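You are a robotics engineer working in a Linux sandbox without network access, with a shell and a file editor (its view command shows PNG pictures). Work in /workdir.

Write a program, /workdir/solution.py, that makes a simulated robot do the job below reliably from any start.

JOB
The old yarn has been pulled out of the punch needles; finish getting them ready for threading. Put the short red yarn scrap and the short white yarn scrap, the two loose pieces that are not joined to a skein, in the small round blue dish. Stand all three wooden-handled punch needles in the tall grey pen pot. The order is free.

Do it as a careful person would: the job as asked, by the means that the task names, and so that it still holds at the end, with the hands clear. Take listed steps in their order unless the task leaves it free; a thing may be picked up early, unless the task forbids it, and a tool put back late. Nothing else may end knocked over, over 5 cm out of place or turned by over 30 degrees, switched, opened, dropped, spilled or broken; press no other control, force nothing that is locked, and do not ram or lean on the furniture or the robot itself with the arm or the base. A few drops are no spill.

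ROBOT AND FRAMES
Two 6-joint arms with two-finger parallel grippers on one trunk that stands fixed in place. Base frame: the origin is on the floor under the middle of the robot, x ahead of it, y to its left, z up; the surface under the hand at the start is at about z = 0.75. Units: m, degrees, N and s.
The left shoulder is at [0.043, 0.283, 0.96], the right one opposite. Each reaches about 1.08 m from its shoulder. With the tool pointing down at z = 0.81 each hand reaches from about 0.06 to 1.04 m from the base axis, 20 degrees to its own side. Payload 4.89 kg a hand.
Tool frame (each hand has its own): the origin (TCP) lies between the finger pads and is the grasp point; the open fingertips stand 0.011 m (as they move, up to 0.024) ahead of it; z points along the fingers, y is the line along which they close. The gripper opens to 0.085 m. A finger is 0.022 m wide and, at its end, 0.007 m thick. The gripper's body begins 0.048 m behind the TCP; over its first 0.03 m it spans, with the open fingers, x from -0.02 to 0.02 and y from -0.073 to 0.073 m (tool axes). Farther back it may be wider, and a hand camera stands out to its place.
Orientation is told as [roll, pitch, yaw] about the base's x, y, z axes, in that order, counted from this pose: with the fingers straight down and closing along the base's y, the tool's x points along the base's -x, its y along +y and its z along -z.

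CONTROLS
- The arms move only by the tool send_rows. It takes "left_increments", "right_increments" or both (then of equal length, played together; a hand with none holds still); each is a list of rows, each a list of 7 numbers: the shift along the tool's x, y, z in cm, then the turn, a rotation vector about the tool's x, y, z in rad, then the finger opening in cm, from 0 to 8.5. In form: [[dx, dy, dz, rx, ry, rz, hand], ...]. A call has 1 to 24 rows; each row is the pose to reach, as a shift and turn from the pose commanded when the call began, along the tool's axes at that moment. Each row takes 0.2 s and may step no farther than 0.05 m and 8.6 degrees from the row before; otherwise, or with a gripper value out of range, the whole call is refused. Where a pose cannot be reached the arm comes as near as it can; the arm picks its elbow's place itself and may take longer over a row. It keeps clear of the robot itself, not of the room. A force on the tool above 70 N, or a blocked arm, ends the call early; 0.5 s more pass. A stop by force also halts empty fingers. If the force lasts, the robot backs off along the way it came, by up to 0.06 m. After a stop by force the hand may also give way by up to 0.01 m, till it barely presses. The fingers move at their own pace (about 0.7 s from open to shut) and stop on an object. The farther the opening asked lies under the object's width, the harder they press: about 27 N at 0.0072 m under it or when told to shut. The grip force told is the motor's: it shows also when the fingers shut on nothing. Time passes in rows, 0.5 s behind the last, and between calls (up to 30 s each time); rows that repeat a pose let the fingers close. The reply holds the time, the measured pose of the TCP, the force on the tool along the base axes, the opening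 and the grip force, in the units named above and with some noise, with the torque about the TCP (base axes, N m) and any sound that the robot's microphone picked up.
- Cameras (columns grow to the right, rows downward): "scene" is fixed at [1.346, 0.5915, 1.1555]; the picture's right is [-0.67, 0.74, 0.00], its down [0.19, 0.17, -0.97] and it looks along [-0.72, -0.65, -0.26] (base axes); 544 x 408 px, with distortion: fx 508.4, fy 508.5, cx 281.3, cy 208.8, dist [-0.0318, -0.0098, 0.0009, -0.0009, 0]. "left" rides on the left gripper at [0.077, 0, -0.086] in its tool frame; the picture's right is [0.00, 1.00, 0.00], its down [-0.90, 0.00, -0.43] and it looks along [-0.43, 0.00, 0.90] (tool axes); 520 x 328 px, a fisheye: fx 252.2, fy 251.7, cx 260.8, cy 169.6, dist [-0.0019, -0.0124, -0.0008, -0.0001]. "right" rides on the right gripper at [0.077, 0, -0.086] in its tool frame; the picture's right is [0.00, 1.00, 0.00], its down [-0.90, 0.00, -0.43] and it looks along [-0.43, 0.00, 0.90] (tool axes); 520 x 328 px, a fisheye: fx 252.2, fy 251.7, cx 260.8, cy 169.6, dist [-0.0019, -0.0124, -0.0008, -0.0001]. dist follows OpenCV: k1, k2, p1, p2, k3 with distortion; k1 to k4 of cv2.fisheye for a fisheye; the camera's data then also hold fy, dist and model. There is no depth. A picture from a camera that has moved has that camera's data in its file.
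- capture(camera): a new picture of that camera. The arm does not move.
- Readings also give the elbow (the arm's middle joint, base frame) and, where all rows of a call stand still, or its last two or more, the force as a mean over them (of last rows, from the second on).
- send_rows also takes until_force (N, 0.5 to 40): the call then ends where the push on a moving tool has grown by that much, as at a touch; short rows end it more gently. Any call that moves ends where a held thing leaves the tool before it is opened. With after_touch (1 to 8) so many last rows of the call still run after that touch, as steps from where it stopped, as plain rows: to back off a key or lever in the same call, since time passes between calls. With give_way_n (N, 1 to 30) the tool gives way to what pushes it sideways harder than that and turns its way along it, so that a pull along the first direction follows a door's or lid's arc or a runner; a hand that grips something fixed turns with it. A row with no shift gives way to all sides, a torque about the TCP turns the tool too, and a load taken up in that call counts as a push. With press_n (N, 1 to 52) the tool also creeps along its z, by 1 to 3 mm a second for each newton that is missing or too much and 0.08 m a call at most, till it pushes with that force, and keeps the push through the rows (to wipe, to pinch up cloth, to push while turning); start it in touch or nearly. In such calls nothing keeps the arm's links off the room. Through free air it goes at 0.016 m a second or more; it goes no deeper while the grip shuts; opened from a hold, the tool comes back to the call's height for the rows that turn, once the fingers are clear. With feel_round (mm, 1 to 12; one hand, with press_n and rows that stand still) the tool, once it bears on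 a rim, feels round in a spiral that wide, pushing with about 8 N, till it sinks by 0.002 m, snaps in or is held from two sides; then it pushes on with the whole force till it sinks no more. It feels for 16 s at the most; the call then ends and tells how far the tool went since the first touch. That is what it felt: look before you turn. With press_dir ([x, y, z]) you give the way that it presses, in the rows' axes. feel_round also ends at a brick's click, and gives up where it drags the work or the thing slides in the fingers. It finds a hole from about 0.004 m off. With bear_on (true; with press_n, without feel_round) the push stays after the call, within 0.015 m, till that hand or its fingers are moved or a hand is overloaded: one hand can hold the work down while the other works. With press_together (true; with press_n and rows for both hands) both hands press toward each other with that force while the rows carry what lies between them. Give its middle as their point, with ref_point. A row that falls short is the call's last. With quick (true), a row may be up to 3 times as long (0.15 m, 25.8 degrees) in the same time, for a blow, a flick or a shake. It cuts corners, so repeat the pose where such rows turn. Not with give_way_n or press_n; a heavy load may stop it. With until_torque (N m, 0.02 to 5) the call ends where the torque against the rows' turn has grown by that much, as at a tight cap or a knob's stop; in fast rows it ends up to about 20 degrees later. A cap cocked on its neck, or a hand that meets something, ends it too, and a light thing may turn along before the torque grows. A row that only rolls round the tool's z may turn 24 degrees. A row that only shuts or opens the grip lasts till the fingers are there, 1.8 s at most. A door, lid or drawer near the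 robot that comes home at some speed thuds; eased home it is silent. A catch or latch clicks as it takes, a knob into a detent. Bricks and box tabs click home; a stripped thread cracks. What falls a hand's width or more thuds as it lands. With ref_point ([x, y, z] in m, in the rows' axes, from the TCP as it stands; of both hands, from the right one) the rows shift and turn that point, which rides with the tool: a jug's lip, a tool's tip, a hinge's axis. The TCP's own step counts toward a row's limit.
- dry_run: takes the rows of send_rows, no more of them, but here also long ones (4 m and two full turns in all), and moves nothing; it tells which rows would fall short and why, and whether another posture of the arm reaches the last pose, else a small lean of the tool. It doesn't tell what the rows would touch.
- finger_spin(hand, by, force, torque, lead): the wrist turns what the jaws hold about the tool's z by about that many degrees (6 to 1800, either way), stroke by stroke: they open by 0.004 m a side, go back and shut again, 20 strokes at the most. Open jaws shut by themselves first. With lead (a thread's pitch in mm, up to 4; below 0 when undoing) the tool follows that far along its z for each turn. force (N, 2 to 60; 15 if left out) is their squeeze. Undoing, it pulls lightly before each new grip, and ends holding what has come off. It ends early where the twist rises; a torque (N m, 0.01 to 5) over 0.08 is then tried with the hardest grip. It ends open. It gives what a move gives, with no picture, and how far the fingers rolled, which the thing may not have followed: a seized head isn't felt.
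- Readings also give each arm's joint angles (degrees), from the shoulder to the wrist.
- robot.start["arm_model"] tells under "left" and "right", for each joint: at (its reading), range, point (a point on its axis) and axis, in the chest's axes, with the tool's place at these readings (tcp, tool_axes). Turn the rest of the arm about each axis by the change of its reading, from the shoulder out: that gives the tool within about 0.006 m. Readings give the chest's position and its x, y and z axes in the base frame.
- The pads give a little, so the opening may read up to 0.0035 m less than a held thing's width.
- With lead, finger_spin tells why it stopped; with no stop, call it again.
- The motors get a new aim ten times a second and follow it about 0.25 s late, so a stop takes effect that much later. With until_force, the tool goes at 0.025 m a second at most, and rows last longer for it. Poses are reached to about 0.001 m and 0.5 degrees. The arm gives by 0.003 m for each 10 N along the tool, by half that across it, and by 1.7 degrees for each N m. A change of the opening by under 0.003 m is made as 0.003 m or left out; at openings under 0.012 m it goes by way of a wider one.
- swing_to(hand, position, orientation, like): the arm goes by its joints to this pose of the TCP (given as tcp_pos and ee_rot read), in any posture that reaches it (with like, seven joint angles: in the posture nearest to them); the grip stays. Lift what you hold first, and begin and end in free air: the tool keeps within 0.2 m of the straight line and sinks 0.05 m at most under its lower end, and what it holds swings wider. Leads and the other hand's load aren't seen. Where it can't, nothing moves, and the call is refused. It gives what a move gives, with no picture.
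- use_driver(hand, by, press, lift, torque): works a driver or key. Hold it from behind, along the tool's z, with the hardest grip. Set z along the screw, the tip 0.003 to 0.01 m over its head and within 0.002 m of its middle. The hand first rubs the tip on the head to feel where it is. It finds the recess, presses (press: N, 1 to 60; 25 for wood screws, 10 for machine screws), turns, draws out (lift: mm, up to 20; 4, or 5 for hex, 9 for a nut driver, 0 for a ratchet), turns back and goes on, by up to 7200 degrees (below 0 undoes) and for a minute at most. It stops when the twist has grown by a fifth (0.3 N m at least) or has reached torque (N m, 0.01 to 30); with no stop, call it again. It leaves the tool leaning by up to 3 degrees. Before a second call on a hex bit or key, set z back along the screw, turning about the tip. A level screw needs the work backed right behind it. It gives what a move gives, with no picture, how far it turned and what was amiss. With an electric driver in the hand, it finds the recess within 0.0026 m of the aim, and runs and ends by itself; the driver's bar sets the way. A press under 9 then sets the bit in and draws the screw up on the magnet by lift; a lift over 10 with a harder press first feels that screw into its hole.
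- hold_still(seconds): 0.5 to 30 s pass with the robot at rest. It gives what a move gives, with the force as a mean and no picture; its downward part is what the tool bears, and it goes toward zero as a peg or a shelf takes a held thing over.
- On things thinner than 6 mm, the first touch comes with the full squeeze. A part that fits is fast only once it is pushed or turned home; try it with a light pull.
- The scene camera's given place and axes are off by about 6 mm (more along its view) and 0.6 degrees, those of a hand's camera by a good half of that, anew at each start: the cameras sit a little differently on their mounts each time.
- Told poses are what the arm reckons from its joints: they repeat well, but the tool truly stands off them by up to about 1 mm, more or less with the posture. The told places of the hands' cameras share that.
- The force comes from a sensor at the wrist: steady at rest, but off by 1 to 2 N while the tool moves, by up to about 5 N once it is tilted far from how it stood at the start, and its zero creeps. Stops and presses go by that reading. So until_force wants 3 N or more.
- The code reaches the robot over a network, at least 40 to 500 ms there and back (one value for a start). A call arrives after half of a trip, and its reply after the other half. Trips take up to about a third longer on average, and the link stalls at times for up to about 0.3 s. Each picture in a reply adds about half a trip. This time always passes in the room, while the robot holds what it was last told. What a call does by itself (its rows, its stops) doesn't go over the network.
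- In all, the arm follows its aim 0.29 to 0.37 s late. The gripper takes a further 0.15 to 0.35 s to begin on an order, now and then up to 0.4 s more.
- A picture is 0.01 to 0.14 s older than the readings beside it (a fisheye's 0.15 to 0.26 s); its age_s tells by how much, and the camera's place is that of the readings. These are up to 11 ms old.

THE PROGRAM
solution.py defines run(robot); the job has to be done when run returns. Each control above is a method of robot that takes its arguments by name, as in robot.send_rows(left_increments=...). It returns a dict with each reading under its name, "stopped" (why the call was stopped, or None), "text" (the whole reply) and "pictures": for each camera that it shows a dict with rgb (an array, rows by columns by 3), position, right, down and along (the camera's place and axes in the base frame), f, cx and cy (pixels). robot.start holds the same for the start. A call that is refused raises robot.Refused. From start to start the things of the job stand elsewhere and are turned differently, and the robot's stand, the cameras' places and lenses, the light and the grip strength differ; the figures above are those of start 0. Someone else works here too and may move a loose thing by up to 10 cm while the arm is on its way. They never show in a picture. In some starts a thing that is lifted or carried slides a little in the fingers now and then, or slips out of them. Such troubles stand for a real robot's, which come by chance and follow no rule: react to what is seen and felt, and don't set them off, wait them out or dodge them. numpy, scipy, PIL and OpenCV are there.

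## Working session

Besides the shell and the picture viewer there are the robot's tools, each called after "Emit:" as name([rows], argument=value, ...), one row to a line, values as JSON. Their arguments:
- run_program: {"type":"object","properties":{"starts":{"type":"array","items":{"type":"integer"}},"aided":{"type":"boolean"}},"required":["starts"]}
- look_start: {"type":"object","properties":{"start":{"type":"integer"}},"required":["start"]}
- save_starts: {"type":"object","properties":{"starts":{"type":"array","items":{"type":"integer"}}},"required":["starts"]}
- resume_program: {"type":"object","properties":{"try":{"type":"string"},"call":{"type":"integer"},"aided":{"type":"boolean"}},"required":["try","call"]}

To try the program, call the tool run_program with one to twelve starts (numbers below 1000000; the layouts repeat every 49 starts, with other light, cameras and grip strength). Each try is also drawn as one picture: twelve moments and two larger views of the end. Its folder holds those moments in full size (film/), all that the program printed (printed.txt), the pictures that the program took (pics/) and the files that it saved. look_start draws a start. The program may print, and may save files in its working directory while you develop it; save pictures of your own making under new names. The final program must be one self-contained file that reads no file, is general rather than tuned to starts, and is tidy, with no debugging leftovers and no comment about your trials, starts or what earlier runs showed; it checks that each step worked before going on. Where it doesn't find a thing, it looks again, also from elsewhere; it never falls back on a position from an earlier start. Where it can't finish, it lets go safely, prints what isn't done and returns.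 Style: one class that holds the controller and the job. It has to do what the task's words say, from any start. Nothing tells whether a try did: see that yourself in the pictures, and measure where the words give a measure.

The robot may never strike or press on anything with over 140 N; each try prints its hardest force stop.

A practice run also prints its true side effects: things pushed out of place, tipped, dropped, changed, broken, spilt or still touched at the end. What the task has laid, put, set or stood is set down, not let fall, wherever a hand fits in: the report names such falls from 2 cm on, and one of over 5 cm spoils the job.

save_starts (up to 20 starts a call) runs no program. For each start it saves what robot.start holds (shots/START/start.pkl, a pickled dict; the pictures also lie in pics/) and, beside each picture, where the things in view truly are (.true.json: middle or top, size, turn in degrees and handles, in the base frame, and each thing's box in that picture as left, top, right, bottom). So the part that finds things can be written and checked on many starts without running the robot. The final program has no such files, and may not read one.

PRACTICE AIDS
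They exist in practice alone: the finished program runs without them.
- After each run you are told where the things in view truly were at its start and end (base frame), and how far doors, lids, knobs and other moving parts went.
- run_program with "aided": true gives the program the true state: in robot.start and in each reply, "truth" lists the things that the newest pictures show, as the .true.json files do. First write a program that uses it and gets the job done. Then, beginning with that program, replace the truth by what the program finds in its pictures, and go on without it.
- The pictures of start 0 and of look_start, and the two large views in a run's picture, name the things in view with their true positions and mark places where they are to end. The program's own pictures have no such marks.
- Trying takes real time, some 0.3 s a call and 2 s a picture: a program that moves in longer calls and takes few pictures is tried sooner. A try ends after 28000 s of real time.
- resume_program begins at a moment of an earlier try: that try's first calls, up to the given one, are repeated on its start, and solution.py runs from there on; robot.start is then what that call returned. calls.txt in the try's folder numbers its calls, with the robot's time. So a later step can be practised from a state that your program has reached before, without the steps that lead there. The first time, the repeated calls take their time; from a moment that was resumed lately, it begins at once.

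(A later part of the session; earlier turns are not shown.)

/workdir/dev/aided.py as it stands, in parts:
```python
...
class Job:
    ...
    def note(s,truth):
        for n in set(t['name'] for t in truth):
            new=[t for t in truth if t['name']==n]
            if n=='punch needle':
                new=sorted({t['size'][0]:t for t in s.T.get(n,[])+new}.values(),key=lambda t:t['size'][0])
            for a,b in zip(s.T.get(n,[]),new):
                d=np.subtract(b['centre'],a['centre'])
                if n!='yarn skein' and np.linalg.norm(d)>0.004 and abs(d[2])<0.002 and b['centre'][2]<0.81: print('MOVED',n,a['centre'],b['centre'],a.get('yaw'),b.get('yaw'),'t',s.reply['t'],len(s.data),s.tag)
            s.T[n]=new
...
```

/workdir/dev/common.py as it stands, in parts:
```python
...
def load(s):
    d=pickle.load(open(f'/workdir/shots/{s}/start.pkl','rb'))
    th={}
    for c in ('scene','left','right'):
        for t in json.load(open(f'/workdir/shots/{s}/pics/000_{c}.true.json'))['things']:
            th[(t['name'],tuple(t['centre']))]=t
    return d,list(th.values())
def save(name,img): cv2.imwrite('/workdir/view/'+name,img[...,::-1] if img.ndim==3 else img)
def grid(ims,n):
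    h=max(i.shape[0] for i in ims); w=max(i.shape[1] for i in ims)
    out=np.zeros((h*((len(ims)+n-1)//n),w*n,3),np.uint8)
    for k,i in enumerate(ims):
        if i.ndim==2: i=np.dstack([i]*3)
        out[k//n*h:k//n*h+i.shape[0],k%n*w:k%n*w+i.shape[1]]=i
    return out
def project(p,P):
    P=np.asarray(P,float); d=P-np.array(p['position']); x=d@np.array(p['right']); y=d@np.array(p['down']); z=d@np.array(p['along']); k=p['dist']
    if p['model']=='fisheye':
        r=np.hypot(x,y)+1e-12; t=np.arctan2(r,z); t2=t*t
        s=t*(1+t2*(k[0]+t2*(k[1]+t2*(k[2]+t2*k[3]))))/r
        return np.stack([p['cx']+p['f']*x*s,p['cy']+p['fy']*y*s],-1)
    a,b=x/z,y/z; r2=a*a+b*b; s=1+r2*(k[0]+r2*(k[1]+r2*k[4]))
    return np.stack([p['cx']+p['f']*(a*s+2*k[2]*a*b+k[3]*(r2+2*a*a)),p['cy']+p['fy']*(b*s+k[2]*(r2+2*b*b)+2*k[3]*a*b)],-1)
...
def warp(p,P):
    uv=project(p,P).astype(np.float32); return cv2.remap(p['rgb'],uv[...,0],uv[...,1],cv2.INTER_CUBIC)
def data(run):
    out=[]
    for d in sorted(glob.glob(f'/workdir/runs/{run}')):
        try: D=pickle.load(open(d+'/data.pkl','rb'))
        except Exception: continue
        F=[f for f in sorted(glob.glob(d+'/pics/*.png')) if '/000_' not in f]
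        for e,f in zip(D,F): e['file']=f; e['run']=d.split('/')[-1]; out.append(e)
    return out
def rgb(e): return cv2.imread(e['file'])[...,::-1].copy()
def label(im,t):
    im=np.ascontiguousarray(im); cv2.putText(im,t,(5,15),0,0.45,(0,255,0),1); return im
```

```bash
cd /workdir/dev && cat > t2.py <<'E'
from common import *
D=[e for e in data('008*') if e['tag']=='edge']
save('a.png',grid([label(rgb(e),e['run']) for i,e in enumerate(D)],4))
E
python3 t2.py
```

```text
(no output)
```

View /workdir/view/a.png

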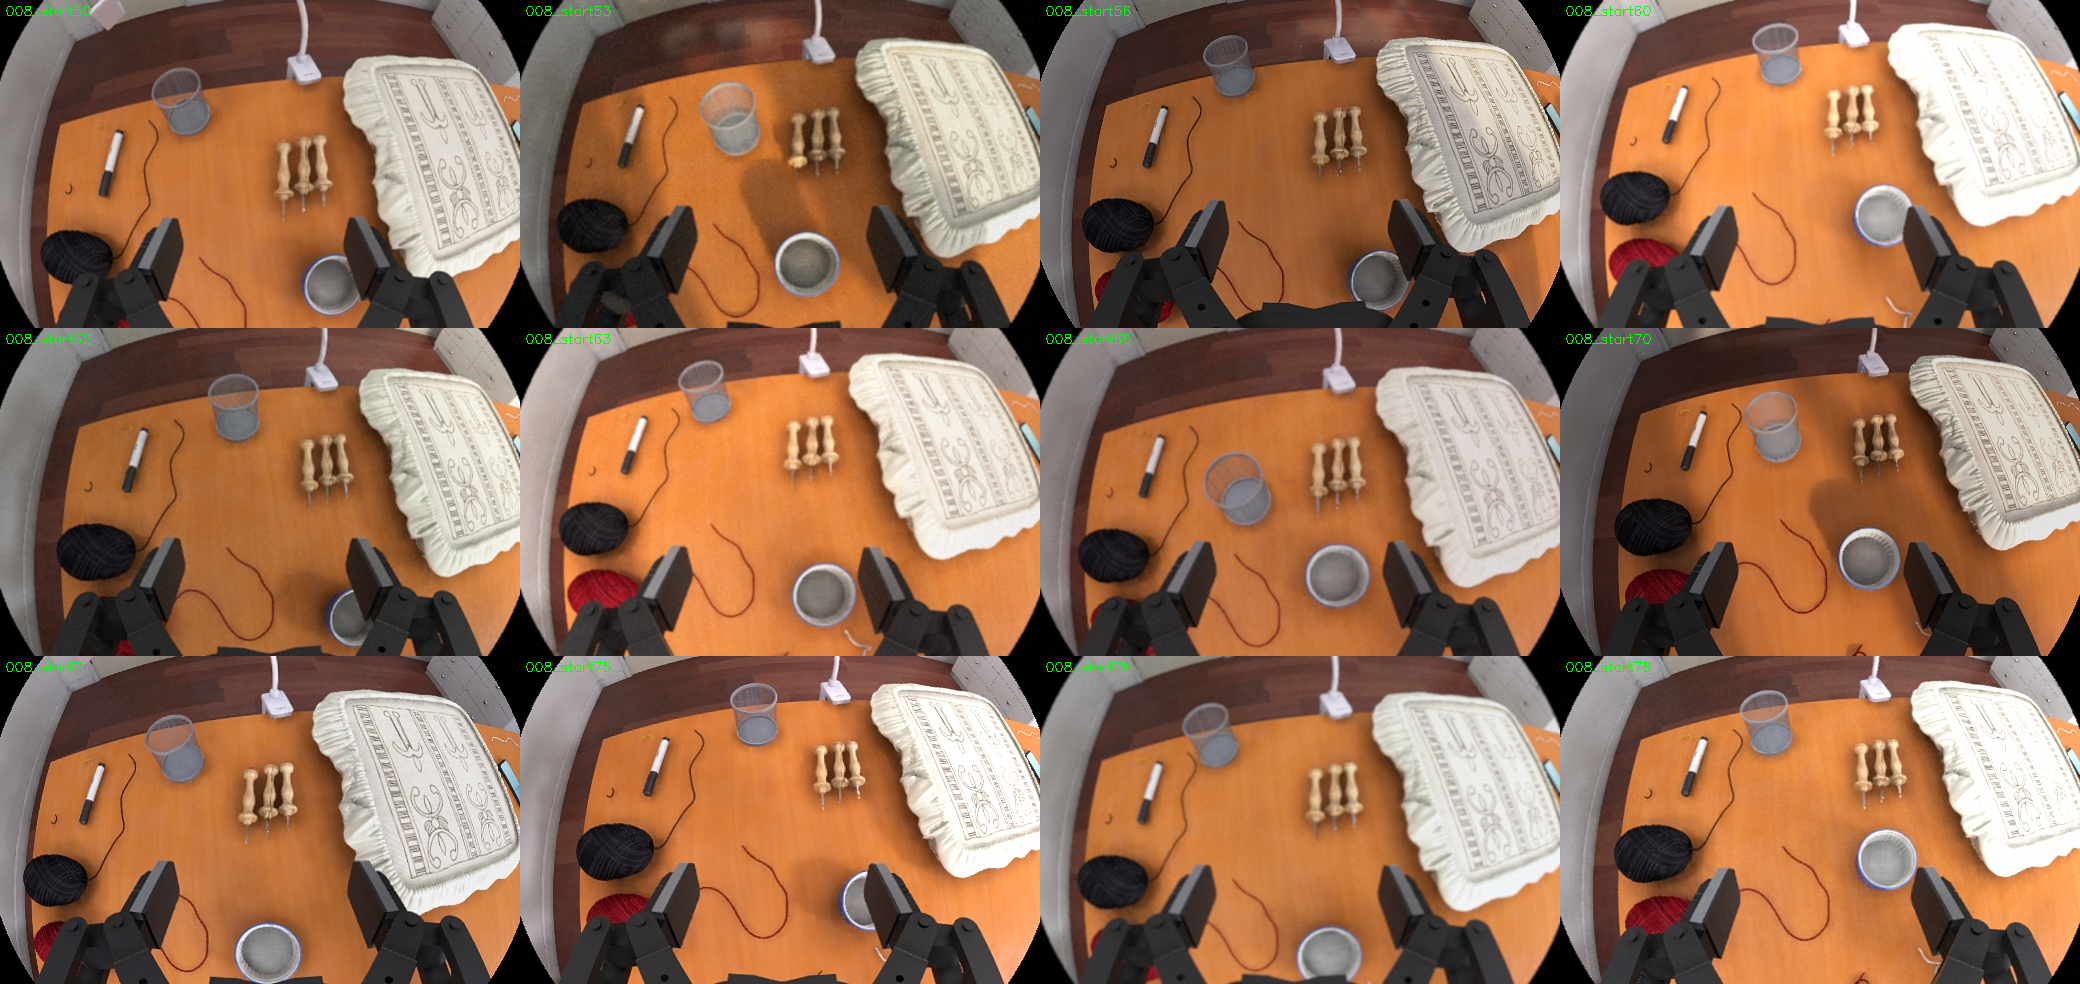

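```bash
cd /workdir/dev && cat > cal.py <<'E'
from common import *
from scipy import ndimage, optimize
import itertools
def layer(e,img,P):
    uv=project(e,P); return ndimage.map_coordinates(img,[uv[...,1],uv[...,0]],order=1,mode='nearest')
def outline(w):
    pts=[];nrm=[]
    for k in(-1,1):
        c=np.array([[.011,k*(w+.007),-.012],[.011,k*(w+.007),.011],[.011,k*w,.011],[-.011,k*w,.011],[-.011,k*w,-.02]])
        for a,b in zip(c,c[1:]):
            for f in np.linspace(.15,.85,6):
                p=a+(b-a)*f; n=np.cross(b-a,p-[.077,0,-.086])*k; pts.append(p); nrm.append(n/np.linalg.norm(n))
    return np.array(pts),np.array(nrm)
def calib(es):
    e=es[0]; p,R=e['pose']
    f=np.max([np.clip((lambda i:(i[...,0]-i[...,2]))(rgb(x).astype(np.float32)),0,200) for x in es],0); f=cv2.GaussianBlur(f,None,0.8)
    P,N=outline(0.0425)
    # exact tool frame from the camera's data
    Rc=np.column_stack([e['right'],e['down'],e['along']])
    def score(d,g):
        q=P-d[...,None,:]
        return (layer(e,f,p+(q-N*g)@R.T)-layer(e,f,p+(q+N*g)@R.T)).mean(-1)
    best=np.zeros(3)
    for step,n,g in((.0015,9,.0015),(.0005,3,.0008),(.00015,4,.0006)):
        C=best+np.array(list(itertools.product(range(-n,n+1),repeat=3)))*step
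        s=score(C,g); best=C[s.argmax()]
    return best,s.max()
if __name__=='__main__':
    D=data('00[678]*'); runs=sorted(set(e['run'] for e in D)); out={}; ims=[]
    for r in runs:
        es=[e for e in D if e['run']==r]; d,s=calib(es[:2]); d2,s2=calib([e for e in es if e['tag']=='potcheck'][:1]+[e for e in es if e['tag']=='needles'][:1])
        p,R=es[0]['pose']
        print(r,(d*1000).round(1),round(s),((d2-d)*1000).round(1),round(s2),(R.T@(es[0]['position']-p)).round(4),(R.T@es[0]['along']).round(4)); out[r]=d
        e=es[1];p,R=e['pose'];Z=4; im=cv2.resize(rgb(e),None,fx=Z,fy=Z,interpolation=cv2.INTER_CUBIC)
        for u in project(e,p+(outline(.0425)[0]-d)@R.T): cv2.circle(im,tuple(((u+.5)*Z).astype(int).tolist()),1,(0,255,0),-1)
        ims.append(np.hstack([im[190*Z:290*Z,125*Z:200*Z],im[325*Z:400*Z,0:0] if 0 else im[190*Z:290*Z,325*Z:400*Z]]))
    pickle.dump(out,open('cal.pkl','wb')); save('a.png',grid(ims[11:17],3))
E
time python3 cal.py
```

```text
006_start19 [-0.4  1.2  5.2] 46 [-14.1  13.6 -15.2] 12 [ 0.0758  0.0001 -0.0861] [-4.304e-01  7.000e-04  9.026e-01]
006_start24 [-1.2 -2.5  7.6] 47 [ 5.1  2.2 -6.9] 6 [ 0.0757  0.0008 -0.0857] [-4.306e-01  2.000e-04  9.026e-01]
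006_start7 [-0.2 -0.8  3.6] 49 [ 7.8  0.2 -9.3] 7 [ 0.0761  0.0005 -0.0859] [-4.294e-01  3.000e-04  9.032e-01]
007_start0 [-0.8  1.4  4.9] 51 [-0.1  0.6  0.1] 48 [ 0.076   0.0004 -0.0863] [-4.303e-01  5.000e-04  9.027e-01]
007_start12 [ 3.8 -0.5  2.6] 49 [0.1 0.8 0.4] 50 [ 0.0758  0.0006 -0.0862] [-0.4298  0.001   0.903 ]
007_start19 [-2.5  1.6  5.4] 49 [ 0.6 -0.3 -0.6] 49 [ 0.0779 -0.     -0.0859] [-0.431  -0.0012  0.9024]
007_start24 [-3.2 -0.4  7.8] 46 [-0.1 -0.3 -1.1] 42 [ 0.0775 -0.0011 -0.0858] [-0.4293 -0.0014  0.9032]
007_start3 [ 2.3 -5.5  0.8] 54 [ 0.7  0.1 -0.5] 50 [ 0.0769  0.001  -0.0858] [-4.307e-01  8.000e-04  9.025e-01]
007_start5 [ 2.5 -1.6  2.6] 52 [ 0.1 -0.5 -0.9] 42 [ 0.0773 -0.0012 -0.0859] [-4.302e-01 -2.000e-04  9.028e-01]
007_start7 [-2.   0.6  4.1] 51 [ 0.1 -0.5 -0.9] 55 [ 0.0776 -0.0009 -0.0858] [-4.305e-01 -3.000e-04  9.025e-01]
007_start8 [-2.5 -0.3  1.3] 53 [ 0.8  0.2 -0.9] 47 [ 0.0775  0.0008 -0.0859] [-4.282e-01  8.000e-04  9.036e-01]
008_start50 [ 6.2 -0.8  1.5] 46 [-0.1  0.4 -0.2] 49 [ 0.0759 -0.0006 -0.0861] [-0.4303  0.0025  0.9027]
008_start53 [-2.  -0.2  4.4] 53 [-0.5  0.2  0.1] 42 [ 0.0753 -0.0001 -0.0863] [-0.4302 -0.001   0.9027]
008_start56 [-3.4 -3.  -4.9] 49 [ 0.4  0.  -0.6] 44 [ 0.079  -0.001  -0.0854] [-4.315e-01  2.000e-04  9.021e-01]
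008_start60 [-1.  -0.8  1.4] 54 [-0.2  0.   0.2] 44 [ 0.0764  0.0011 -0.0861] [-4.303e-01  1.000e-04  9.028e-01]
008_start62 [ 1.  -2.6 -0.4] 49 [ 0.   0.  -0.4] 43 [ 0.0779 -0.     -0.0859] [-0.4322  0.0016  0.9017]
008_start63 [3.4 2.4 5.8] 52 [ 0.3  0.  -0.6] 49 [ 0.0764  0.0011 -0.0863] [-4.307e-01 -2.000e-04  9.025e-01]
008_start65 [0.8 2.4 4.5] 49 [-0.1 -0.2 -0.7] 43 [ 0.0764 -0.0014 -0.0861] [-4.284e-01 -8.000e-04  9.036e-01]
008_start70 [1.  1.8 4. ] 50 [-0.5 -0.3 -0.1] 47 [ 0.077  -0.0015 -0.086 ] [-4.286e-01  1.000e-04  9.035e-01]
008_start71 [-4.6 -1.6  3.2] 50 [ 1.  -0.2 -0.9] 50 [ 0.078   0.0006 -0.0859] [-0.4306 -0.001   0.9025]
008_start75 [ 0.2 -1.2  1.2] 52 [-0.4  0.   0.7] 52 [ 0.076   0.001  -0.0861] [-4.311e-01  3.000e-04  9.023e-01]
008_start76 [-0.7  3.2  0.1] 48 [ 0.4 -0.5 -0.4] 47 [ 0.0783 -0.0007 -0.0856] [-4.289e-01 -7.000e-04  9.034e-01]
008_start78 [-3.2 -2.5  7. ] 57 [ 0.8 -0.1 -1. ] 54 [ 0.0778 -0.0001 -0.0858] [-0.4306  0.0014  0.9025]
real	0m9.596s
user	0m8.032s
sys	0m1.525s
```

View /workdir/view/a.png

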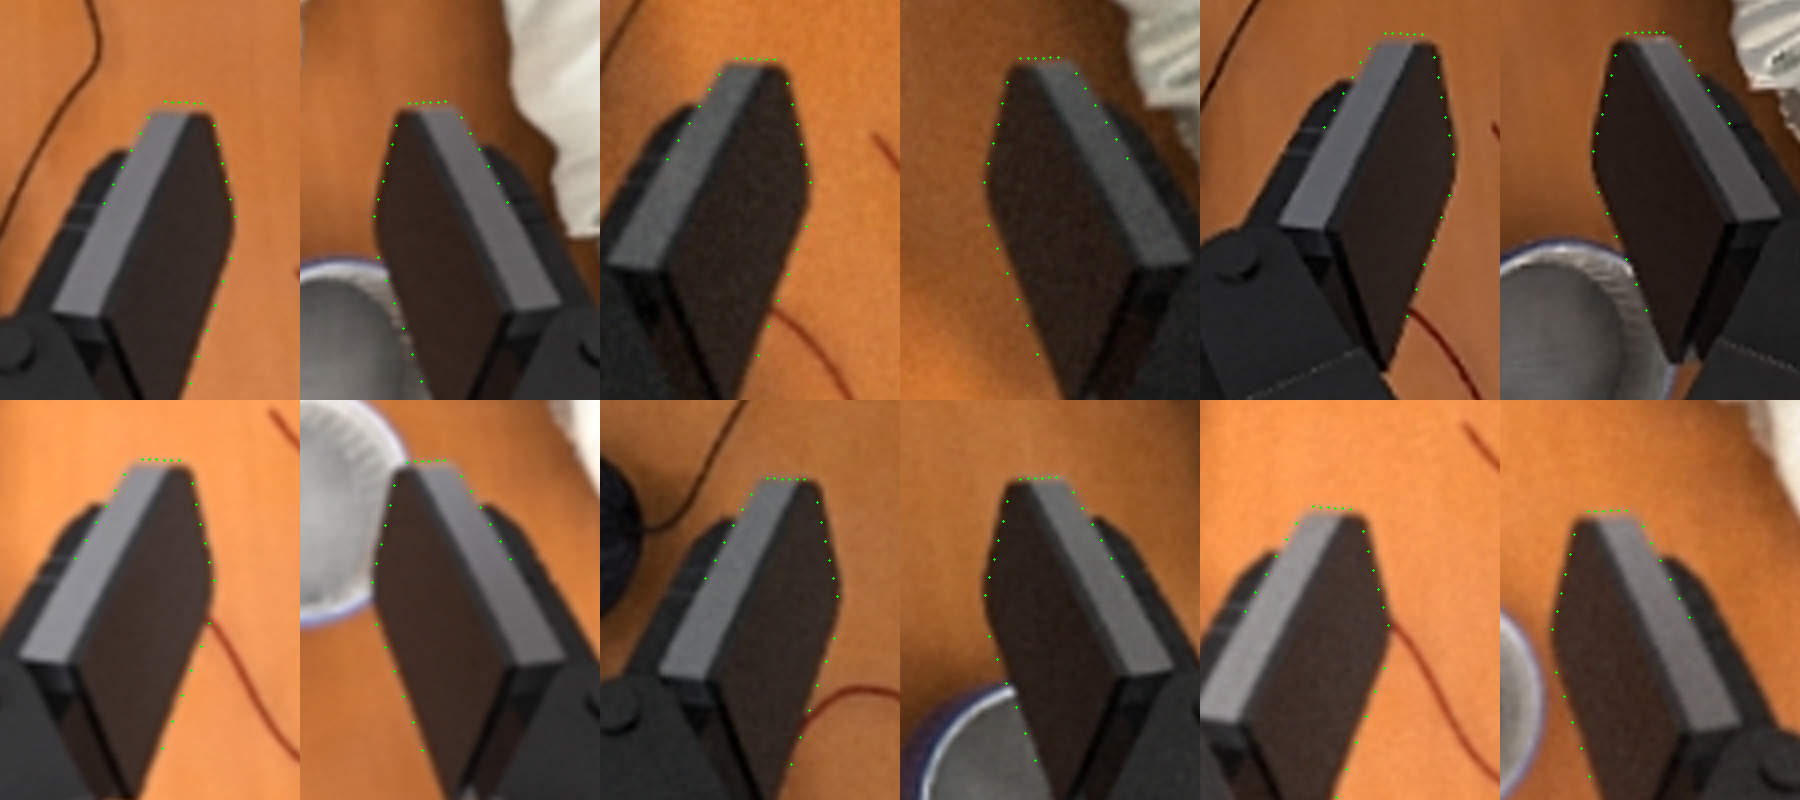

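```bash
cd /workdir/dev && cat > t3.py <<'E'
from common import *
np.set_printoptions(suppress=True,linewidth=200)
for r in ('008_start56','008_start53'):
    D=data(r)
    for e in D[:19]:
        p,R=e['pose']; d=e['position']-p-R@[.077,0,-.086]
        print(e['tag'],(R.T@d*1000).round(1),(d*1000).round(1))
cal=pickle.load(open('cal.pkl','rb')); ims=[]
for r in ('008_start56','008_start53','008_start60','008_start78'):
    D=data(r)
    for tag,n,z,rad in (('dishcheck','dish for yarn ends',0.796,.045),('potcheck','pen pot',0.848,.04)):
        e=[e for e in D if e['tag']==tag][0]; e['position']=e['position']+e['pose'][1]@(cal[r]-[0,0,.003]); e['rgb']=rgb(e)
        c=e['truth'][n][0]['centre']; g=np.linspace(.075,-.075,480); P=np.dstack([c[0]+g[:,None]+0*g,c[1]+g+0*g[:,None],np.full((480,480),z)])
        im=warp(e,P)
        for a in range(0,360,15): cv2.circle(im,(int(240+rad*3200*np.cos(np.radians(a))),int(240+rad*3200*np.sin(np.radians(a)))),1,(0,255,0),-1)
        ims.append(im)
save('a.png',grid(ims,4))
E
python3 t3.py
```

```text
survey [ 2.  -1.   0.6] [ 2.2  0.9 -0.3]
edge [ 1.2 -1.   0.8] [1.5 0.8 0.3]
dishcheck [ 1.5 -1.2  0.8] [ 1.8  0.8 -0.6]
scrap [ 1.2 -1.1  0.7] [ 1.7  0.6 -0.5]
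scrapclose [ 1.5 -0.9  0.6] [ 1.7  0.5 -0.6]
hang [ 1.7 -1.2  0.7] [ 1.9  0.8 -0.7]
overdish [ 1.3 -1.2  0.6] [ 1.5  0.9 -0.6]
dishcheck [0.7 1.1 0.8] [-0.2  1.2 -0.8]
scrap [ 1.6 -1.2  0.7] [ 1.8  0.9 -0.4]
scrapclose [ 1.4 -1.1  0.6] [ 1.5  0.9 -0.6]
hang [ 1.7 -1.   0.6] [ 1.8  0.7 -0.6]
overdish [ 1.5 -1.4  0.6] [ 1.7  1.1 -0.6]
dishcheck [0.8 1.3 0.5] [-0.3  1.5 -0.5]
potcheck [ 1.6 -1.1  1. ] [1.7 1.4 0.4]
needles [ 1.7 -1.3  1. ] [ 1.8  1.2 -0.7]
pregrasp [ 1.6 -1.2  1. ] [2.1 0.8 0.1]
lifted [ 1.7 -1.2  0.9] [2.1 0.9 0.2]
stage [0.9 1.  0.9] [-0.1  1.1 -1.3]
potcheck [ 1.4 -1.   1.1] [1.6 1.3 0.2]
survey [-1.7 -0.1 -0.3] [-1.7  0.3  0. ]
edge [-1.4 -0.2 -1.1] [-1.7  0.4 -0.2]
dishcheck [-1.6 -0.1 -0.3] [-1.6  0.3  0. ]
scrap [-1.3 -0.3 -0.1] [-1.2  0.7 -0.2]
scrapclose [-1.3  0.  -0.2] [-1.3  0.2  0.2]
hang [-1.6 -0.3  0.2] [-1.5  0.6 -0.2]
overdish [-1.3 -0.2  0. ] [-1.3  0.5  0. ]
dishcheck [ 1.4 -0.1  0.1] [-1.3  0.4 -0.1]
scrap [-1.6 -0.1  0.1] [-1.5  0.4 -0.4]
scrapclose [-1.7 -0.2 -0.2] [-1.6  0.5  0.2]
hang [-1.9 -0.4  0.1] [-1.8  0.8 -0.1]
overdish [-1.7 -0.3  0. ] [-1.7  0.6 -0. ]
dishcheck [ 1.  -0.4  0.1] [-1.1 -0.  -0.1]
potcheck [-1.3 -0.5 -0.1] [-1.3  0.4 -0.2]
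needles [-1.3 -0.7  0. ] [-1.3  0.8 -0.2]
pregrasp [-1.  -0.3 -1. ] [-1.3  0.5  0.2]
lifted [-1.  -0.1 -0.5] [-1.1  0.3 -0.1]
stage [ 0.9  0.3 -0.7] [-1.1  0.5  0.1]
potcheck [-1.3 -0.6 -0.4] [-1.4  0.5  0.1]
```

View /workdir/view/a.png

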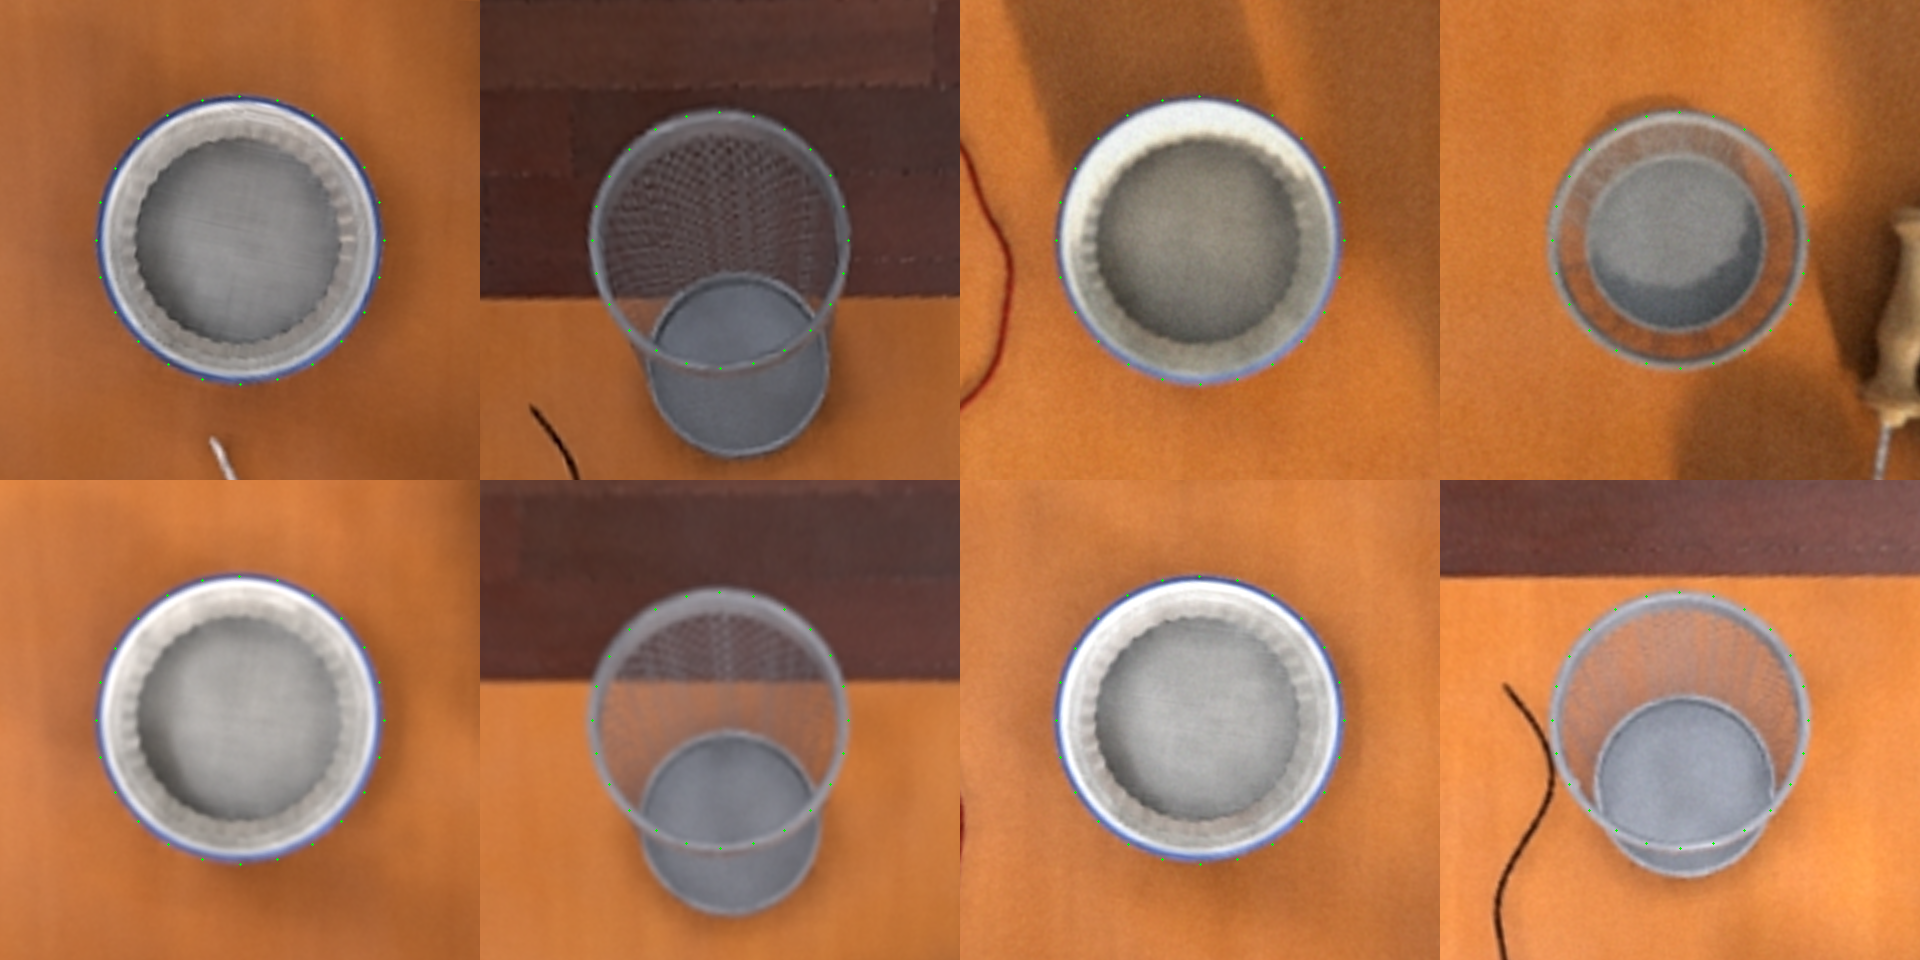

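```bash
cd /workdir/dev && cat > t4.py <<'E'
from common import *
import matplotlib
E
python3 t4.py; cat > t4.py <<'E'
from common import *
np.set_printoptions(suppress=True,linewidth=200,precision=2)
cal=pickle.load(open('cal.pkl','rb')); S={}
rng=np.random.default_rng(0)
def add(k,e,P):
    P=np.asarray(P,float); uv=project(e,P); ok=(uv[:,0]>60)&(uv[:,0]<460)&(uv[:,1]>2)&(uv[:,1]<185)
    if ok.any(): S.setdefault(k,[]).append(warp(e,P[ok][None])[0].astype(float))
for e in data('00[678]*'):
    if e['tag'] not in('survey','edge','potcheck','needles','scrap','dishcheck'): continue
    e['position']=e['position']+e['pose'][1]@(cal[e['run']]-[0,0,.003]); e['rgb']=cv2.GaussianBlur(rgb(e),None,0.8); T=e['truth']
    di=np.array(T['dish for yarn ends'][0]['centre']); po=np.array(T['pen pot'][0]['centre']); N=T['punch needle']
    if N[1]['centre'][2]>0.77 or N[2]['centre'][2]>0.77: continue
    o=np.array(N[1]['centre'])*[1,1,0]
    P=o+np.c_[rng.uniform(-.5,.18,60),rng.uniform(-.08,.2,60),np.full(60,.75)]
    P=P[(np.linalg.norm(P-di,axis=1)>.09)&(np.linalg.norm(P-po,axis=1)>.16)&((abs(P[:,0]-o[0])>.1)|(abs(P[:,1]-o[1])>.07))&((abs(P[:,0]-o[0]+.4)>.11)|(abs(P[:,1]-o[1]-.045)<.03))]
    add('table',e,P); add('floor',e,o+np.c_[rng.uniform(.25,.4,20),rng.uniform(.3,.45,20),np.full(20,.75)])
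    for n in N:
        a=np.array([np.cos(np.radians(n['yaw'])),np.sin(np.radians(n['yaw'])),0]); add('wood',e,n['centre']+a*rng.uniform(-.05,.025,(20,1))+[0,1,0]*rng.uniform(-.004,.004,(20,1)))
    t=rng.uniform(0,7,20); c=np.c_[np.cos(t),np.sin(t),0*t]
    add('blue',e,di+[0,0,.023]+c*.0435); add('inner',e,di+[0,0,.023]+c*rng.uniform(0,.04,(20,1)))
    add('rim',e,po+[0,0,.048]+c*.0392); add('base',e,po+[0,0,-.045]+c*rng.uniform(0,.035,(20,1)))
    add('frame',e,o+np.c_[rng.uniform(-.15,.15,20),rng.uniform(-.25,-.15,20),np.full(20,.8)])
im=np.zeros((700,1100,3),np.uint8)
col=dict(table=(255,140,0),floor=(160,40,40),wood=(255,255,0),blue=(0,0,255),inner=(255,255,255),rim=(0,255,255),base=(0,160,0),frame=(255,0,255))
for k,v in S.items():
    v=np.vstack(v); q=[1,10,50,90,99]; print(k,len(v),'R',np.percentile(v[:,0],q),'G/R',np.percentile(v[:,1]/v[:,0],q),'B/R',np.percentile(v[:,2]/v[:,0],q),'B/G',np.percentile(v[:,2]/v[:,1],q))
    x=np.clip(v[:,2]/v[:,0]*750,0,1099).astype(int); y=np.clip(699-(v[:,1]/v[:,0]-.35)*750,0,699).astype(int); im[y,x]=col[k]
for g in np.arange(0,1.5,.2):
    cv2.putText(im,f'{g:.1f}',(int(g*750),695),0,.4,(200,200,200)); cv2.putText(im,f'{g:.1f}',(0,int(699-(g-.35)*750)),0,.4,(200,200,200))
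save('a.png',im)
E
python3 t4.py
```

```text
table 1416 R [121.3 164.5 207.  244.  255. ] G/R [0.47 0.57 0.6  0.63 0.66] B/R [0.22 0.27 0.31 0.35 0.38] B/G [0.43 0.47 0.52 0.56 0.6 ]
blue 1851 R [ 76.  106.  145.  203.  237.5] G/R [0.57 0.69 0.97 1.05 1.23] B/R [0.29 0.63 1.06 1.3  1.9 ] B/G [0.52 0.9  1.1  1.28 1.54]
inner 1799 R [ 37.98  66.   129.   186.   230.06] G/R [0.34 0.88 0.95 1.   1.02] B/R [0.34 0.76 0.91 0.99 1.02] B/G [0.82 0.9  0.96 1.   1.06]
frame 517 R [143.8 188.  222.  253.  255. ] G/R [0.92 0.94 0.97 1.   1.01] B/R [0.82 0.87 0.92 0.98 1.  ] B/G [0.87 0.92 0.95 0.98 1.  ]
wood 2656 R [104. 161. 211. 248. 255.] G/R [0.63 0.76 0.81 0.86 0.91] B/R [0.3  0.53 0.61 0.68 0.74] B/G [0.49 0.69 0.75 0.8  0.82]
rim 777 R [ 89. 116. 146. 177. 247.] G/R [0.62 0.84 0.92 0.98 1.02] B/R [0.31 0.78 0.94 1.03 1.08] B/G [0.5  0.92 1.02 1.05 1.08]
base 918 R [ 95. 109. 132. 159. 247.] G/R [0.63 0.95 0.99 1.03 1.05] B/R [0.34 0.95 1.06 1.11 1.14] B/G [0.53 0.99 1.06 1.09 1.11]
floor 511 R [ 44.   56.   77.   97.  114.8] G/R [0.56 0.58 0.62 0.66 0.69] B/R [0.45 0.49 0.54 0.6  0.64] B/G [0.77 0.81 0.87 0.91 0.95]Traceback (most recent call last):
  File "/workdir/dev/t4.py", line 2, in <module>
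    import matplotlib
ModuleNotFoundError: No module named 'matplotlib'
```

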